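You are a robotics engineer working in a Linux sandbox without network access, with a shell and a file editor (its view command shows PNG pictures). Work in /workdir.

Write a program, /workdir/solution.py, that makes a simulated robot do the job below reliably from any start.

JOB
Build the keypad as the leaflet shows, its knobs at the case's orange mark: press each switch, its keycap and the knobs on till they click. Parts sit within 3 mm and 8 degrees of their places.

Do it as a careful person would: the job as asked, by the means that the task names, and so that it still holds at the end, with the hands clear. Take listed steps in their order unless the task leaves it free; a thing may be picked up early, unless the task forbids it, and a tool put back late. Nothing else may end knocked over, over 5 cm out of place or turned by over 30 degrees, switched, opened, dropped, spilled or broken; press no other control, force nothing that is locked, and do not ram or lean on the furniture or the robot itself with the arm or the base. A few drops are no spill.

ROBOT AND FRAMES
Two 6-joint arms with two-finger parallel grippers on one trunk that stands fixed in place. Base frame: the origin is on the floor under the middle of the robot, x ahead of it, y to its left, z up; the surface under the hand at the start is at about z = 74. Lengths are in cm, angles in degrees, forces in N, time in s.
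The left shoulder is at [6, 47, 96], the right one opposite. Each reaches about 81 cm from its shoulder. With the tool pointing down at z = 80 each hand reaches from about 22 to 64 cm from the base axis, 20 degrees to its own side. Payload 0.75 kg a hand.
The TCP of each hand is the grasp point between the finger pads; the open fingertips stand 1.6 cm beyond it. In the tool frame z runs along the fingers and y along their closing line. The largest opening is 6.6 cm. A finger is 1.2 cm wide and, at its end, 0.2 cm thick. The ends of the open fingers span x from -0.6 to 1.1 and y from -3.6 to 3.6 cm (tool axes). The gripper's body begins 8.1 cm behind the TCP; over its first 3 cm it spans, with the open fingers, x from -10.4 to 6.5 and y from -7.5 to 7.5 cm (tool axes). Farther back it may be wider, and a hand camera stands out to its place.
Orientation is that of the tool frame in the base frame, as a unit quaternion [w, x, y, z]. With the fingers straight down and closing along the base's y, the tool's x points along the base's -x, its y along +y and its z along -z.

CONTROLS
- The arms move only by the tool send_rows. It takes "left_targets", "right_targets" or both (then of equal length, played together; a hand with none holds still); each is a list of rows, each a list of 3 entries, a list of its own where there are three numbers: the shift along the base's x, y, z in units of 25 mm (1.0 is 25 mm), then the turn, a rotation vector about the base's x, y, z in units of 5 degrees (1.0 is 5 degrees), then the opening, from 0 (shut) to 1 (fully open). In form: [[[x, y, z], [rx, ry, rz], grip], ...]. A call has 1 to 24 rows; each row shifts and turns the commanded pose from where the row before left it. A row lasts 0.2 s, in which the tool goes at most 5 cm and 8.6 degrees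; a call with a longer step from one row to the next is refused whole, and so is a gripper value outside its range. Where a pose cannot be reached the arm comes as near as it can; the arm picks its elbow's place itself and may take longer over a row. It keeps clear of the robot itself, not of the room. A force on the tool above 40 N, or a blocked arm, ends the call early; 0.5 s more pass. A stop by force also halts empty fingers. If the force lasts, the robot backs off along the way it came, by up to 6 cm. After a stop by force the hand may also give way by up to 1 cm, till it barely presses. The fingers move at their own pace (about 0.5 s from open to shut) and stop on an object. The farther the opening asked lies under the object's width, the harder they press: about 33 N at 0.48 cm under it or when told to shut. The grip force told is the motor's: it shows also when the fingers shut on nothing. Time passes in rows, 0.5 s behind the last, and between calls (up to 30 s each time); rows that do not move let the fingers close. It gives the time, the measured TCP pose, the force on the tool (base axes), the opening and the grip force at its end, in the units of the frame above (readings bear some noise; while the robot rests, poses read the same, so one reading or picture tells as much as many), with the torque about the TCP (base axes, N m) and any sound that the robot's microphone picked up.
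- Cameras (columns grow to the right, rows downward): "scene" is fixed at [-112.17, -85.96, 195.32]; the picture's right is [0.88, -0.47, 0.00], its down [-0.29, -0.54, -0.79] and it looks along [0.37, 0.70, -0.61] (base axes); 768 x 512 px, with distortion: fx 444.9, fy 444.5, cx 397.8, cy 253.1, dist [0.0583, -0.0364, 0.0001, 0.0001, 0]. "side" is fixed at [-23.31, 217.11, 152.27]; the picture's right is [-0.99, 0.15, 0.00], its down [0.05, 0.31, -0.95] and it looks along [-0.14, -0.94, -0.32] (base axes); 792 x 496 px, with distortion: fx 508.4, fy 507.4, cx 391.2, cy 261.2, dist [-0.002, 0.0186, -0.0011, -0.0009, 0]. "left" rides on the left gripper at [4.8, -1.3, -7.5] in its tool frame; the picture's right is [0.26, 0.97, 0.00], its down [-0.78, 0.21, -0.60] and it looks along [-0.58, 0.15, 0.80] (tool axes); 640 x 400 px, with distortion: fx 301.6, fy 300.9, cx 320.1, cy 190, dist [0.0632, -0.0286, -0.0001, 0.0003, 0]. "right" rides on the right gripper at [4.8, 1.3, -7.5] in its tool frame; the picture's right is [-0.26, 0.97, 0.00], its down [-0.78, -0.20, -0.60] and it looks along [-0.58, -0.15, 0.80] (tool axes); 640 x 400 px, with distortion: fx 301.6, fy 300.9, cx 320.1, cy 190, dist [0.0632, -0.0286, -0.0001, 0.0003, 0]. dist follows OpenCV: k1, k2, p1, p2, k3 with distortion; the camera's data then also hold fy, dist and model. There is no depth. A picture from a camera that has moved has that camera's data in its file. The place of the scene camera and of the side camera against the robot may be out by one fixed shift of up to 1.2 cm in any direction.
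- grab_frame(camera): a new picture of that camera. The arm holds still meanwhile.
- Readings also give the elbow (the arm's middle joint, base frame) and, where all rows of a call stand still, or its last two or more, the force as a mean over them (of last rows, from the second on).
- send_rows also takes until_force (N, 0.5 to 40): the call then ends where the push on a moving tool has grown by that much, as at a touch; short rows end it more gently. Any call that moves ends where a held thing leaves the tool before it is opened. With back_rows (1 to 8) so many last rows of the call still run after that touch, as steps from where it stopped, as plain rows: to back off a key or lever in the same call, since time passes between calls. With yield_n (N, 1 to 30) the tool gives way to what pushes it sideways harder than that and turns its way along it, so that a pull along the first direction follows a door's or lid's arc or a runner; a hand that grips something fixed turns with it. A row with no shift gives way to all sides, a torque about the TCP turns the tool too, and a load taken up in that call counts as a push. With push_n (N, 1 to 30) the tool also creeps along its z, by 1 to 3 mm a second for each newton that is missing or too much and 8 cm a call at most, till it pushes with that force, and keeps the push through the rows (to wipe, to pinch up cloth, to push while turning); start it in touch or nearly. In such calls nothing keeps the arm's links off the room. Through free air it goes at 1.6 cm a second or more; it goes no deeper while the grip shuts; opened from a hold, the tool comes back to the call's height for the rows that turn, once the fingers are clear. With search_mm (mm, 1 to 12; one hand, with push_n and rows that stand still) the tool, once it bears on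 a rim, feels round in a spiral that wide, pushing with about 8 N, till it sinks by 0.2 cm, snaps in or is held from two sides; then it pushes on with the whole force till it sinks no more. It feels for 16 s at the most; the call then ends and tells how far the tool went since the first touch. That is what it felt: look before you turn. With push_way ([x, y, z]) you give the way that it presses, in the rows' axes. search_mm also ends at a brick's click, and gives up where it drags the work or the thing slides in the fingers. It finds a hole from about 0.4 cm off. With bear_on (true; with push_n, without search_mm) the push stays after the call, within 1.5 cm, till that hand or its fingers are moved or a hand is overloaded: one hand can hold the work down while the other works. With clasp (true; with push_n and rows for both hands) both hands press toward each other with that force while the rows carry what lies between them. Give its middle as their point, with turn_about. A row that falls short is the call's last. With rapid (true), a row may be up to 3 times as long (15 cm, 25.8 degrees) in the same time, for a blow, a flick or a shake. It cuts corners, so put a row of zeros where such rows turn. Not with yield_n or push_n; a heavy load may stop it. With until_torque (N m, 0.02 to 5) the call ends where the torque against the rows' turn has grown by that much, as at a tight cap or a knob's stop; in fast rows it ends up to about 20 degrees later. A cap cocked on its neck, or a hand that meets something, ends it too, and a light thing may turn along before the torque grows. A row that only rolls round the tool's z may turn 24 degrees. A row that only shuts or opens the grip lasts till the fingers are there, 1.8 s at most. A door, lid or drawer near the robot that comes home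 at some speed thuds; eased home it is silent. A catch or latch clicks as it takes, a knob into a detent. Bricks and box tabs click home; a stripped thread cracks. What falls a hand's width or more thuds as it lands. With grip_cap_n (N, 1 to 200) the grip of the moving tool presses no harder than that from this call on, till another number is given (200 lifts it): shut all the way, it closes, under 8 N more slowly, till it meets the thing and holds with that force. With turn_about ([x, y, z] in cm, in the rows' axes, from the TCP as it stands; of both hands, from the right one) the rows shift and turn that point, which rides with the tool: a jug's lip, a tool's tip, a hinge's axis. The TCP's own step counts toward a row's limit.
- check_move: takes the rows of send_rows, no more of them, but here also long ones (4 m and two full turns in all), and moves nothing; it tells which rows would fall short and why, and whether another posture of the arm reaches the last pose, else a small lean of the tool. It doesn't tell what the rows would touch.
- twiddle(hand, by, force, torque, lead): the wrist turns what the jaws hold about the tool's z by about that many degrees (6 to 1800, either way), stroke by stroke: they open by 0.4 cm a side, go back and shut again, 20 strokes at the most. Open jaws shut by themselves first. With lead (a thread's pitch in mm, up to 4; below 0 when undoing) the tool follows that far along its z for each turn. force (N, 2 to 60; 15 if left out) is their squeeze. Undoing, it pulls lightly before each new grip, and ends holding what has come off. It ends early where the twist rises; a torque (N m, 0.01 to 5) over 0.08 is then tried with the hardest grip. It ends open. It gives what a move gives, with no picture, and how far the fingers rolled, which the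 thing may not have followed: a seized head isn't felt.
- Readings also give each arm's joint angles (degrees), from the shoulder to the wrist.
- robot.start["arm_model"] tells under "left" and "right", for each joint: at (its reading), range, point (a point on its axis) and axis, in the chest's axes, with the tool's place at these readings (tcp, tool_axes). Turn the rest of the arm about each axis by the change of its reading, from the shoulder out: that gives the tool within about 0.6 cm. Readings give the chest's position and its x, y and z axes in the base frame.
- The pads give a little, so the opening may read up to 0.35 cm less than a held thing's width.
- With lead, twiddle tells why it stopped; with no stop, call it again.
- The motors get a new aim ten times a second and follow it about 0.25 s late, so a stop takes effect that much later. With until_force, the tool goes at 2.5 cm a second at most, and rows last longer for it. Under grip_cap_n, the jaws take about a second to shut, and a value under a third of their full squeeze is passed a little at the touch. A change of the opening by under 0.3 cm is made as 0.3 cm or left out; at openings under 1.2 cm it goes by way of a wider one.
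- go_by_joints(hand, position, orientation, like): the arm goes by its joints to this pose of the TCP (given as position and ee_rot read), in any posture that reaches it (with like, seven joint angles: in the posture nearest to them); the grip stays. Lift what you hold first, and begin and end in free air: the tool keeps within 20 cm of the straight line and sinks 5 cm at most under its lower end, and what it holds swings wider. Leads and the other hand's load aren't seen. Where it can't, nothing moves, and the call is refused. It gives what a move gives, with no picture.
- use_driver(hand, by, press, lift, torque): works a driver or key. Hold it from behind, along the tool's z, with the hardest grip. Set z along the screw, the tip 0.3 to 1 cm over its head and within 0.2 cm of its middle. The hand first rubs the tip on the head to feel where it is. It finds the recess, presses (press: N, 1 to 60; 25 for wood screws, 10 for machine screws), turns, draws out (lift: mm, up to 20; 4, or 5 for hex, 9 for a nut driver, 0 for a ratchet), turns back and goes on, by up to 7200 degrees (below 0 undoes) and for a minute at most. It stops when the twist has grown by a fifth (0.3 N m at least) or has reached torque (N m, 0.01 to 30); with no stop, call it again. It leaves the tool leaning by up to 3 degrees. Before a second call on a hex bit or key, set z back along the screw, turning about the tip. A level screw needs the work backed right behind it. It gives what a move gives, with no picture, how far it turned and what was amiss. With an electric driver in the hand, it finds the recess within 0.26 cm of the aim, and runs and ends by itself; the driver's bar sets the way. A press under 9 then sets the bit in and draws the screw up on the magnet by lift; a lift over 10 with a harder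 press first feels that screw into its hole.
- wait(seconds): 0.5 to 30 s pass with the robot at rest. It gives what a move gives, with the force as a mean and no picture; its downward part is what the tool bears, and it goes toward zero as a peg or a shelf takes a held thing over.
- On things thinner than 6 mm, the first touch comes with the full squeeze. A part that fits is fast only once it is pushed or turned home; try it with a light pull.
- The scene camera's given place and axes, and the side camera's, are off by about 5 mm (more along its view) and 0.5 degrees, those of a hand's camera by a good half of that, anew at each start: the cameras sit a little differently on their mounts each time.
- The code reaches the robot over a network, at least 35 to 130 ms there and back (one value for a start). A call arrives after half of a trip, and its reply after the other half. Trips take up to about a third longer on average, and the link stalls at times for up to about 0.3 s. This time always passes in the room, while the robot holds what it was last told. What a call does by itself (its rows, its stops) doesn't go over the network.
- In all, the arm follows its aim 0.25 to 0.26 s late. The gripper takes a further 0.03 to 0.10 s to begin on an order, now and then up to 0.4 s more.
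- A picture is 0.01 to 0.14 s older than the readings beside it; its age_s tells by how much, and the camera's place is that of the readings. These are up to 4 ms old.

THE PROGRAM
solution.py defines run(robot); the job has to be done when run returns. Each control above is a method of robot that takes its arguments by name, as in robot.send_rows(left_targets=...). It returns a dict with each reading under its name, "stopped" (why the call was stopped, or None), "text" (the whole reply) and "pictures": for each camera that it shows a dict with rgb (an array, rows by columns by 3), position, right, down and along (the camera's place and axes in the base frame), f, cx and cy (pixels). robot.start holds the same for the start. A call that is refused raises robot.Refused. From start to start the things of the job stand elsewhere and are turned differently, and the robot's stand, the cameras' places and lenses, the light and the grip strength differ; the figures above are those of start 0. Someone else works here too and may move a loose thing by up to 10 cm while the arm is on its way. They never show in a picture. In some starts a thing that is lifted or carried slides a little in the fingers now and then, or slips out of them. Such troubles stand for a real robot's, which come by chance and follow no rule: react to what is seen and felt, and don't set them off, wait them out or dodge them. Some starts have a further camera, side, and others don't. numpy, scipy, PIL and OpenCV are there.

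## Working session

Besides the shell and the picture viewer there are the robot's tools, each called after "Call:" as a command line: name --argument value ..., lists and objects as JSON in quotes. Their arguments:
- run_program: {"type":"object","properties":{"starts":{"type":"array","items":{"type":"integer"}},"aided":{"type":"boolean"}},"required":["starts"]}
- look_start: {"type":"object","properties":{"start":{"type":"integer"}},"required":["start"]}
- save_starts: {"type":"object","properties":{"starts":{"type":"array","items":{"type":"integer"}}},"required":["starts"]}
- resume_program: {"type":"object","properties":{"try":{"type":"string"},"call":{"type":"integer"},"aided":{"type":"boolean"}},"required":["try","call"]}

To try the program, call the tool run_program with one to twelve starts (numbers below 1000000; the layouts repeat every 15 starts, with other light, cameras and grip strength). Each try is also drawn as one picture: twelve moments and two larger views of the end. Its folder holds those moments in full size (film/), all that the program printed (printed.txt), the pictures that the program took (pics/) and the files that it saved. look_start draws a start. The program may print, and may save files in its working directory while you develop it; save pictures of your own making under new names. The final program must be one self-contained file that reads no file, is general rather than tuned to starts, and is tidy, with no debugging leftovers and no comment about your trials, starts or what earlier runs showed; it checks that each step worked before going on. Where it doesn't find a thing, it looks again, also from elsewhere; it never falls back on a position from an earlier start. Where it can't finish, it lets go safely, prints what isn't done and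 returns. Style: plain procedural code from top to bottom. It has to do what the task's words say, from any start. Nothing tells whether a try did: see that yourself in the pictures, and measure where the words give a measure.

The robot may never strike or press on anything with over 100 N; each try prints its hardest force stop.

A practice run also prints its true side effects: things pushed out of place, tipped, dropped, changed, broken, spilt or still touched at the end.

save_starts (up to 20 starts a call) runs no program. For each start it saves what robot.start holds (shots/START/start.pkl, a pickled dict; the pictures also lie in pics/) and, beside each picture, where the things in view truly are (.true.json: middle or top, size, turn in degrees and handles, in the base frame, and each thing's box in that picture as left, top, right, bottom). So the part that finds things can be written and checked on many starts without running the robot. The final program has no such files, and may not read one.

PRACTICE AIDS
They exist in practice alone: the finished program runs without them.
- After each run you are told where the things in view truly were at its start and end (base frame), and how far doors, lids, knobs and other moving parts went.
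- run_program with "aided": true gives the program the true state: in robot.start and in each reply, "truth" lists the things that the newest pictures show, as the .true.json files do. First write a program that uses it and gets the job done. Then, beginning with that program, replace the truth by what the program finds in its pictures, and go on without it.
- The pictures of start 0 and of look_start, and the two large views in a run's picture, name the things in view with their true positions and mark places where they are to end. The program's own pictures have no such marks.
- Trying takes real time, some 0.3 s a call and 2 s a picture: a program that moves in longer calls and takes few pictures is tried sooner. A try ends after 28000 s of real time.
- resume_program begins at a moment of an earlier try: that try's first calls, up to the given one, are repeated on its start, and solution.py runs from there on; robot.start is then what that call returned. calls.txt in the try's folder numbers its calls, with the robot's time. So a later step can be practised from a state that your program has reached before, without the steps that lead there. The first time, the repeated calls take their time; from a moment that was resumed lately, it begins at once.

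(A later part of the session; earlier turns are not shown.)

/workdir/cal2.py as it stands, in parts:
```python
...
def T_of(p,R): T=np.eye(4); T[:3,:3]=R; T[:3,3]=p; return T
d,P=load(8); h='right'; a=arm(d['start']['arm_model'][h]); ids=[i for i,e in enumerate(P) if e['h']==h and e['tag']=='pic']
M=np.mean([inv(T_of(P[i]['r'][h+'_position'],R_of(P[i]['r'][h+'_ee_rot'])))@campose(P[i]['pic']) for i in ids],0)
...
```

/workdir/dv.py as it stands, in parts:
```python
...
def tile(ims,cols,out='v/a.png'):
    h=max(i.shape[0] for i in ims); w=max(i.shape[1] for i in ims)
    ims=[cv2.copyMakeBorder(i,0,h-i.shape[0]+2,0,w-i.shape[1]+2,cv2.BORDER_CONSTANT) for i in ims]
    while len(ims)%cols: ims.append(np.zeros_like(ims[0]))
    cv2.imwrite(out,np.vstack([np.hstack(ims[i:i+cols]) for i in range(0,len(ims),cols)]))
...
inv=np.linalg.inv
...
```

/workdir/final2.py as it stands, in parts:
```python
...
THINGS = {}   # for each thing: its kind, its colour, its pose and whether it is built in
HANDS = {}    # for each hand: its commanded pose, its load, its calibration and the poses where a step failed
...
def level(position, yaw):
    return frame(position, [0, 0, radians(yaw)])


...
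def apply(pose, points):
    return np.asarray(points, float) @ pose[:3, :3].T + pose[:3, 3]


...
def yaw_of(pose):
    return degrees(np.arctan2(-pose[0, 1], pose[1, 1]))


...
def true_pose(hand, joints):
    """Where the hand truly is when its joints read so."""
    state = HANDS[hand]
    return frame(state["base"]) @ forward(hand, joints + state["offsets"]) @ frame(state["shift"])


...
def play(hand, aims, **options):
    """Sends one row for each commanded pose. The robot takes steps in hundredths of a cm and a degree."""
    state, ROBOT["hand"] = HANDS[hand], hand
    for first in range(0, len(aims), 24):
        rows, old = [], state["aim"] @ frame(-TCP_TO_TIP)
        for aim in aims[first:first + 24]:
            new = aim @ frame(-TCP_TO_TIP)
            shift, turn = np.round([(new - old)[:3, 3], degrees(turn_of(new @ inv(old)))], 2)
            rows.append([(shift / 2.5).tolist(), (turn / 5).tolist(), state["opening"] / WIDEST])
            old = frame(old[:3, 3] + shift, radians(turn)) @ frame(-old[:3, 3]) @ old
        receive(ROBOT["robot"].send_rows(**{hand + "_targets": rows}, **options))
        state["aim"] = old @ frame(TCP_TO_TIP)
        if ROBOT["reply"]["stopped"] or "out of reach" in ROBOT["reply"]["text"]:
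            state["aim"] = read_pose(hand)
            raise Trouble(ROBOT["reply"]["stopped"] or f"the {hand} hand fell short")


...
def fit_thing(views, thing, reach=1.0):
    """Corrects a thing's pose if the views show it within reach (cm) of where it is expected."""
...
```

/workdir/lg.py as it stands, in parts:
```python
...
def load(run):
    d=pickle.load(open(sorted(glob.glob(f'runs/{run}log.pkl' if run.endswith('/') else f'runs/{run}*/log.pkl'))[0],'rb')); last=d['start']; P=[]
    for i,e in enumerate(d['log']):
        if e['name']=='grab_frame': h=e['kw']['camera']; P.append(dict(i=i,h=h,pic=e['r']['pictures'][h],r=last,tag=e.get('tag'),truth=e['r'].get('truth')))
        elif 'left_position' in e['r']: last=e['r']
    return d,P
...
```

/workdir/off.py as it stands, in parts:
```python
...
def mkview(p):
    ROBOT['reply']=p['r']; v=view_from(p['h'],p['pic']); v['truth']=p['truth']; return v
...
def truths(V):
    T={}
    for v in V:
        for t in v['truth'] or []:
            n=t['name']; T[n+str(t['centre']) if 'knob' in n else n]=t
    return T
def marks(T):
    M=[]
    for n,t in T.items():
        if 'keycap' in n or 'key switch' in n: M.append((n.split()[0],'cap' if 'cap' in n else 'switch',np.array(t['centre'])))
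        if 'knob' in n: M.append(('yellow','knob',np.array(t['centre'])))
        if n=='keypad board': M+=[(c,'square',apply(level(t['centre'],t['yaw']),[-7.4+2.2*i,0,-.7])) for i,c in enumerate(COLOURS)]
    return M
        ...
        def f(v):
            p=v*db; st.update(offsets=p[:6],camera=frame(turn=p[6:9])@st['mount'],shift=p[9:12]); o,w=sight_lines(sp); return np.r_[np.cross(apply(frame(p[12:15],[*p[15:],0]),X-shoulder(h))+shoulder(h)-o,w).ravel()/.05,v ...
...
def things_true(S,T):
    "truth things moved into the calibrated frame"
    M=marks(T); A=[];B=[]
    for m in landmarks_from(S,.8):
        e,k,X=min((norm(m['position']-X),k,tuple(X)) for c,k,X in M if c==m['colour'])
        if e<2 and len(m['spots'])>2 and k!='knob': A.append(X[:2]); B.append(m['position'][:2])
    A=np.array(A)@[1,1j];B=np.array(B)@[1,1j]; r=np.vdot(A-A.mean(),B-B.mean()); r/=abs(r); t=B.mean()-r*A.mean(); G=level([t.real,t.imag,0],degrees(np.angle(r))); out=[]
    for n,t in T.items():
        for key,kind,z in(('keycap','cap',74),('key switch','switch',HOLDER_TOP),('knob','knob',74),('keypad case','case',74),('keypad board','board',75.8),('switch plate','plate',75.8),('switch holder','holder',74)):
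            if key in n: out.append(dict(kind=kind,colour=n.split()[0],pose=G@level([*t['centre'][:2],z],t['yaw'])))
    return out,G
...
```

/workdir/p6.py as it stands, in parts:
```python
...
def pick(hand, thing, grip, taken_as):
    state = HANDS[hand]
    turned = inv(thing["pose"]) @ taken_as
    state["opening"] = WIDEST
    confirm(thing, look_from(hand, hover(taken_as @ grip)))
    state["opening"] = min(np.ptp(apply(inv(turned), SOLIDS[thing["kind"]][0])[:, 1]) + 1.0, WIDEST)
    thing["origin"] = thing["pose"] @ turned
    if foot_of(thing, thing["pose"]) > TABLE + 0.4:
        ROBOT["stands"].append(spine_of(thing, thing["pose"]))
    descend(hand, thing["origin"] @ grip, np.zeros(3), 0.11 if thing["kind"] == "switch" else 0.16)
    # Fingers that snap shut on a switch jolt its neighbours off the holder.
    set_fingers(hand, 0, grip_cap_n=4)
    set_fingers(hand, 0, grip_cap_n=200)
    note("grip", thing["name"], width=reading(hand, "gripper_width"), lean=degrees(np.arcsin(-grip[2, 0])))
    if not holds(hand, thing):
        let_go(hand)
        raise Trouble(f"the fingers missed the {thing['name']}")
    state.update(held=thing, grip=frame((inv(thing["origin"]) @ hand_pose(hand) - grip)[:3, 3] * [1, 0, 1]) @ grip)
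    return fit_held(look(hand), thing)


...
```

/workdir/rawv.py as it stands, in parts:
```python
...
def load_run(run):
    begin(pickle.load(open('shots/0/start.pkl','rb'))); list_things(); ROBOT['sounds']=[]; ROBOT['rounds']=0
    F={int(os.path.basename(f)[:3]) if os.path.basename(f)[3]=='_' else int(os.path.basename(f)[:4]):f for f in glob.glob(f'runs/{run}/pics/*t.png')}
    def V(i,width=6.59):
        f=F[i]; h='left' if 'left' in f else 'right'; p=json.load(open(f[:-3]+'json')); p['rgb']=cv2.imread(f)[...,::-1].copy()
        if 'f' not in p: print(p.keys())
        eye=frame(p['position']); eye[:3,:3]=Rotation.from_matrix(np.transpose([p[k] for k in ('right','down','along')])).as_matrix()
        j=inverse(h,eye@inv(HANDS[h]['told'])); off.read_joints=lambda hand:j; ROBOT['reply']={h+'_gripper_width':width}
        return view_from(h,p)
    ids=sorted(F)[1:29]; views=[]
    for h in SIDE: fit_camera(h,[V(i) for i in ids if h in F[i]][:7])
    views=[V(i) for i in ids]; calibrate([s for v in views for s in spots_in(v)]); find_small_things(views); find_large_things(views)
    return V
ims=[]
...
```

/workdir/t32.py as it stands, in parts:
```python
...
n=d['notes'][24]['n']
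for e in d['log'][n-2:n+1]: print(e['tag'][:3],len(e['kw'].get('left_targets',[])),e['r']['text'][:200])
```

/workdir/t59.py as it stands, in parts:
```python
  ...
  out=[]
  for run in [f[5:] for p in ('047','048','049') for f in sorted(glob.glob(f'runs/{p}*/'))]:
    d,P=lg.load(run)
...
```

View /workdir/v/a.png

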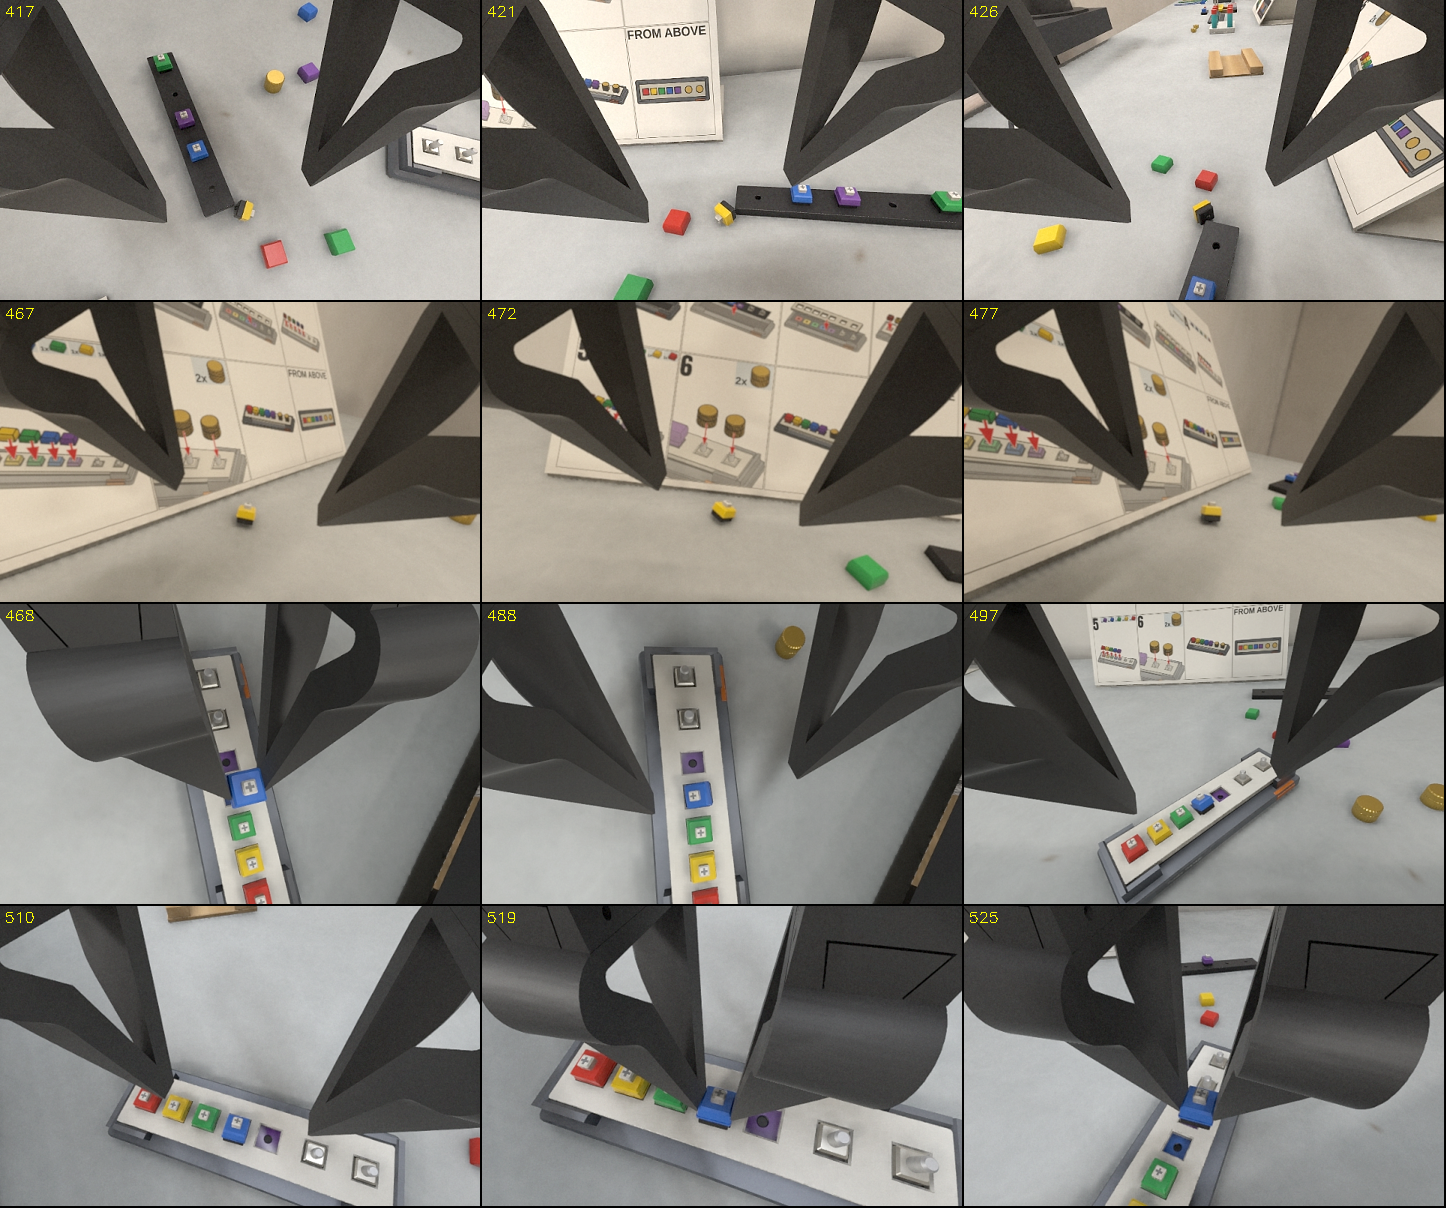

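```bash
cd /workdir && cat > t60.py <<'E'
from off import *
import copy
R=[];Hs=[]
for run in [f[5:] for p in ('045','048','049') for f in sorted(glob.glob(f'runs/{p}*/'))]:
    d,P=lg.load(run); N=d['notes']; L=d['log']
    for i,x in enumerate(N):
        if x['a'][0]=='held' and 'switch' in x['a'][1] and N[i+1]['a'][:2]==('fit','case'):
            j=next(j for j in range(i,len(N)) if N[j]['a'][0] in('sunk','TROUBLE'))
            if N[j]['a'][0]!='sunk': continue
            H,T=copy.deepcopy(N[i+2]['state']); HANDS.update(H); THINGS.update(T)
            v=mkview(next(p for p in P if p['pic'] is x['k']['show'][0])); h=v['hand']; g=HANDS[h]['grip']; TT=truths([v])
            S=inv(THINGS['case']['pose'])@true_pose(h,v['joints'])@inv(g); est=apply(S,[0,0,.7]); n=x['a'][1].replace('switch','key switch')
            if n not in TT or 'switch plate' not in TT: continue
            c=TT['switch plate']; tr=apply(inv(level([*c['centre'][:2],74],c['yaw'])),TT[n]['centre'])
            lean=degrees(np.arctan2(-g[2,0],-g[2,2])); dy=(TT[n]['yaw']-c['yaw']-yaw_of(S)+45)%90-45
            at=N[j]['k']['at']; R.append((lean,degrees(np.arcsin(g[2,1])),*(tr-est),dy,*at))
            if at[2]>.43: print(run[:-1],i,x['a'][1][:4],h[0],np.array(R[-1]))
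    if run<'049': continue
    for k,e in enumerate(L):
        if e['name']=='send_rows' and e['tag'][1:4]==['travel','look_from','fit_in']:
            h='left' if 'left_targets' in e['kw'] else 'right'; z=L[k-1]['cmd'][h][2,3]+np.cumsum([r[0][2]*2.5 for r in e['kw'][h+'_targets']]); Hs.append((z[0],z.max(),z[-1]))
R=np.array(R); np.save('/tmp/sw.npy',R); print(np.percentile(Hs,[10,50,90],axis=0))
for a,b in((-40,-20),(-20,-10),(-10,10),(10,20),(20,50)):
    m=(R[:,0]>=a)&(R[:,0]<b); print(a,b,m.sum(),'fail',(R[m,8]>.43).mean().round(2),'rms',np.sqrt((R[m,1:8]**2).mean(0)),'z',R[m,4].mean().round(2))
print(pickle.load(open('shots/0/start.pkl','rb'))['arm_model']['right'])
E
python t60.py 2>&1 | cut -c1-900
```

```text
/workdir/t60.py:24: RuntimeWarning: Mean of empty slice.
  m=(R[:,0]>=a)&(R[:,0]<b); print(a,b,m.sum(),'fail',(R[m,8]>.43).mean().round(2),'rms',np.sqrt((R[m,1:8]**2).mean(0)),'z',R[m,4].mean().round(2))
numpy/_core/_methods.py:144: RuntimeWarning: invalid value encountered in scalar divide
  ret = ret.dtype.type(ret / rcount)
numpy/_core/_methods.py:136: RuntimeWarning: invalid value encountered in divide
  ret = um.true_divide(
045_start82 93 yell l [-25.3   -0.04  -0.05   0.08  -0.05   0.34  -0.23  -0.11   0.56]
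045_start82 97 yell l [-25.8   -0.73  -0.01   0.08  -0.06   0.36   0.16   0.01   0.45]
045_start82 155 purp l [-33.39  17.4   -0.05   0.01  -0.03  -1.08  -0.24  -0.1    0.53]
045_start84 73 red  r [-5.54 -0.77 -0.01 -0.03 -0.01 -0.12 -0.14 -0.19  0.45]
045_start87 102 gree r [-9.53  2.13  0.04 -0.03 -0.34  0.78 -0.06  0.12  0.43]
048_start124 101 yell r [-25.41  -6.41  -0.09  -0.     0.06  -0.14  -0.09   0.22   0.47]
048_start124 105 yell r [-25.81  -6.25   0.     0.01   0.08   0.25  -0.02   0.17   0.47]
048_start124 109 yell r [-25.9   -6.     0.    -0.04   0.02   0.34   0.04   0.34   0.5 ]
048_start124 113 yell r [-25.98  -6.04   0.01  -0.     0.05   0.02   0.     0.14   0.49]
049_start124 99 yell r [-25.47  -3.07  -0.07  -0.06   0.02  -0.    -0.03   0.09   0.5 ]
049_start124 105 yell r [-25.83  -3.28  -0.01   0.01   0.02  -1.01  -0.06   0.14   0.47]
049_start124 109 yell r [-25.8   -3.33  -0.01  -0.08   0.02  -0.08  -0.02   0.05   0.49]
049_start124 113 yell r [-25.95  -3.56  -0.04  -0.02   0.07   0.39  -0.02   0.08   0.48]
049_start128 81 red  r [-28.6   -0.44  -0.05   0.08  -0.21  -0.1   -0.06   0.09   0.49]
049_start132 125 blue r [-28.42  -2.53  -0.07   0.09   0.02  -0.89  -0.01   0.2    0.47]
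049_start132 129 blue r [-28.78  -2.78  -0.09   0.02   0.07  -1.21  -0.04  -0.13   0.43]
049_start132 134 blue r [-28.86  -3.07  -0.06   0.08   0.06  -1.18   0.05   0.01   0.49]
049_start132 138 blue r [-28.95  -2.98   0.03  -0.06   0.    -0.84   0.01   0.     0.49]
[[85.91 86.36 86.21]
 [86.42 86.58 86.46]
 [86.79 86.99 86.82]]
-40 -20 85 fail 0.19 rms [5.05 0.05 0.05 0.1  0.73 0.07 0.08] z 0.02
-20 -10 52 fail 0.0 rms [3.45 0.06 0.05 0.13 0.53 0.06 0.06] z 0.05
-10 10 51 fail 0.04 rms [3.01 0.04 0.05 0.09 0.51 0.05 0.06] z 0.01
10 20 0 fail nan rms [nan nan nan nan nan nan nan] z nan
20 50 0 fail nan rms [nan nan nan nan nan nan nan] z nan
{'at': [36.16, 12.25, 0.0, 84.03, 0.0, 84.46, 36.06], 'range': [[-175.0, 175.0], [-104.0, 70.0], [0.0, 0.0], [2.0, 178.0], [-175.0, 175.0], [-105.0, 126.0], [-175.0, 175.0]], 'point': [[6.0, -47.0, -4.8], [6.0, -47.0, 0.0], [6.0, -47.0, 0.0], [15.84, -39.81, 28.05], [31.89, -28.08, 25.86], [39.92, -22.22, 24.77], [39.81, -22.3, 14.3]], 'axis': [[0.0, 0.0, 1.0], [-0.59, 0.8074, 0.0], [0.0, 0.0, 0.0], [-0.59, 0.8074, 0.0], [0.8026, 0.5864, -0.1094], [-0.59, 0.8074, 0.0001], [-0.0105, -0.0076, -0.9999]], 'slides': [False, False, False, False, False, False, False], 'tcp': [39.71, -22.37, 4.8], 'tool_axes': [[-1.0, -0.0007, 0.0097], [-0.0008, 1.0, -0.0076], [-0.0097, -0.0076, -0.9999]]}
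```

```bash
cd /workdir && cat > t61.py <<'E'
from rawv import *
import rawv
V=load_run('050_start150')
case=THINGS['case']; case['pose']=level(case['pose'][:3,3]+[34.1-50.3,-1.2-6.7,0],-48)
for n in('board','plate','red switch','yellow switch','green switch'): THINGS[n]['built']=True
off.note=nn
fit_thing([V(488)],case); c0=case['pose'].copy()
fit_thing([V(510)],dict(case)); v=V(525,1.44); fit_thing([v],dict(case))
tile(rawv.ims[1:],2)
E
python t61.py; grep -n -c . runs/050_start160/calls.txt; grep -n go_by runs/050_start160/calls.txt;  grep -n go_by runs/050_start155/calls.txt | head -5
```

```text
('fit', 'case', np.True_) {'n': np.int64(564), 'sup': np.float64(0.85), 'moved': array([-0.09,  0.13,  0.02]), 'yaw': np.float64(-0.08), 'tilt': np.float64(0.26)}
('fit', 'case', np.True_) {'n': np.int64(592), 'sup': np.float64(0.8), 'moved': array([ 0.06, -0.01, -0.14]), 'yaw': np.float64(-0.06), 'tilt': np.float64(0.18)}
('fit', 'case', np.True_) {'n': np.int64(339), 'sup': np.float64(0.87), 'moved': array([-0.01, -0.03, -0.06]), 'yaw': np.float64(0.19), 'tilt': np.float64(0.1)}
963
1:1 0.9 s go_by_joints
2:2 1.8 s go_by_joints
99:99 165.4 s go_by_joints
361:361 631.0 s go_by_joints
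1:1 1.0 s go_by_joints
2:2 1.8 s go_by_joints
171:171 295.2 s go_by_joints
371:371 623.9 s go_by_joints
435:435 733.1 s go_by_joints
```

View /workdir/v/a.png

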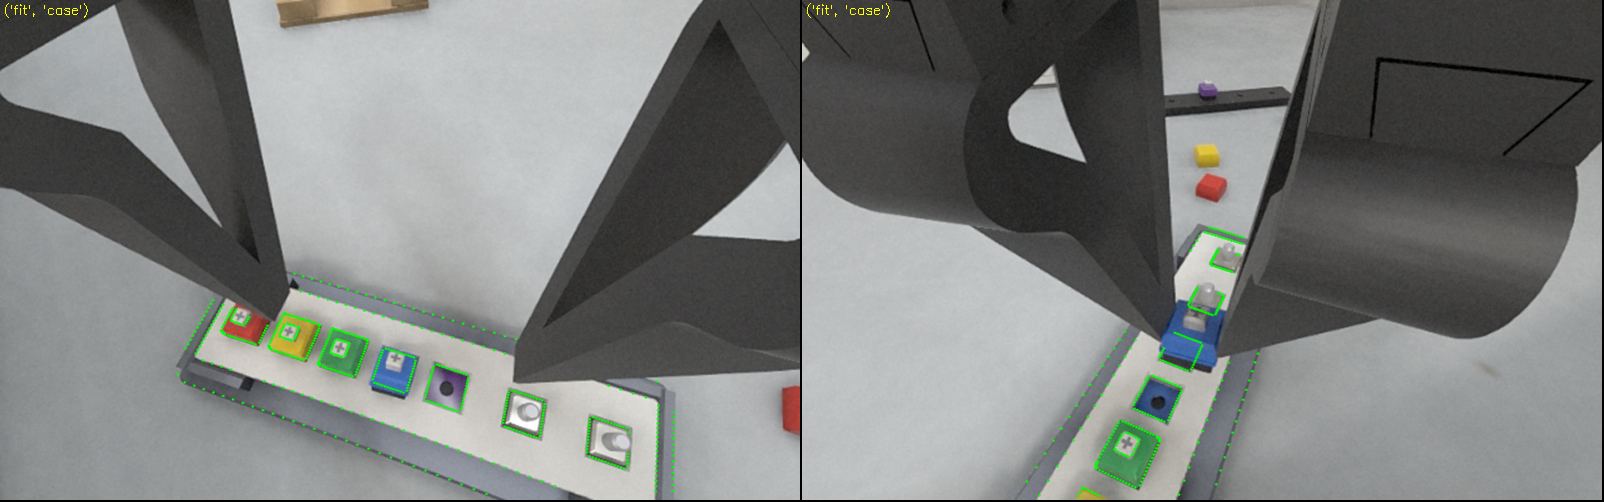

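```bash
cd /workdir && ls && wc -l p?.py solution.py && cat mk mkf
```

```text
all.py
an1.py
an2.py
an3.py
an4.py
an5.py
an6.py
an7.py
b0.py
ba1.pkl
ba1.py
ba2.py
ba3.py
ba4.py
bak
cal1.py
cal2.py
cams5.pkl
cams8.pkl
common.py
dev.py
dev_miss.py
drop.py
ds.py
dv.py
ed.py
ef.py
ev.py
exp.py
exp_drop.py
exprun.py
final1.py
final2.py
jl.py
kin.py
lay.py
lg.py
mk
mkf
mkn.py
mkr.py
mont.py
ms.py
nt.py
off.py
old
p1.py
p2.py
p3.py
p4.py
p5.py
p6.py
part.py
pics
raw.py
rawv.py
runs
sh.py
shots
solution.py
start0
t1.py
t10.py
t11.py
t12.py
t13.py
t14.py
t15.py
t16.py
t17.py
t18.py
t19.py
t2.py
t20.py
t21.py
t22.py
t23.py
t24.py
t25.py
t26.py
t27.py
t28.py
t29.py
t3.py
t30.py
t31.py
t32.py
t33.py
t34.py
t35.py
t36.py
t37.py
t38.py
t39.py
t4.py
t40.py
t41.py
t42.py
t43.py
t44.py
t45.py
t46.py
t47.py
t48.py
t49.py
t5.py
t50.py
t51.py
t52.py
t53.py
t54.py
t55.py
t56.py
t57.py
t58.py
t59.py
t6.py
t60.py
t61.py
t7.py
t8.py
t9.py
tl.py
tr.py
v
   307 p1.py
   275 p2.py
   129 p3.py
   354 p4.py
   184 p5.py
   380 p6.py
  1610 solution.py
  3239 total
cat p[0-9].py dev.py > solution.py
cat p[0-9].py | grep -v '^ *note(' > solution.py
```

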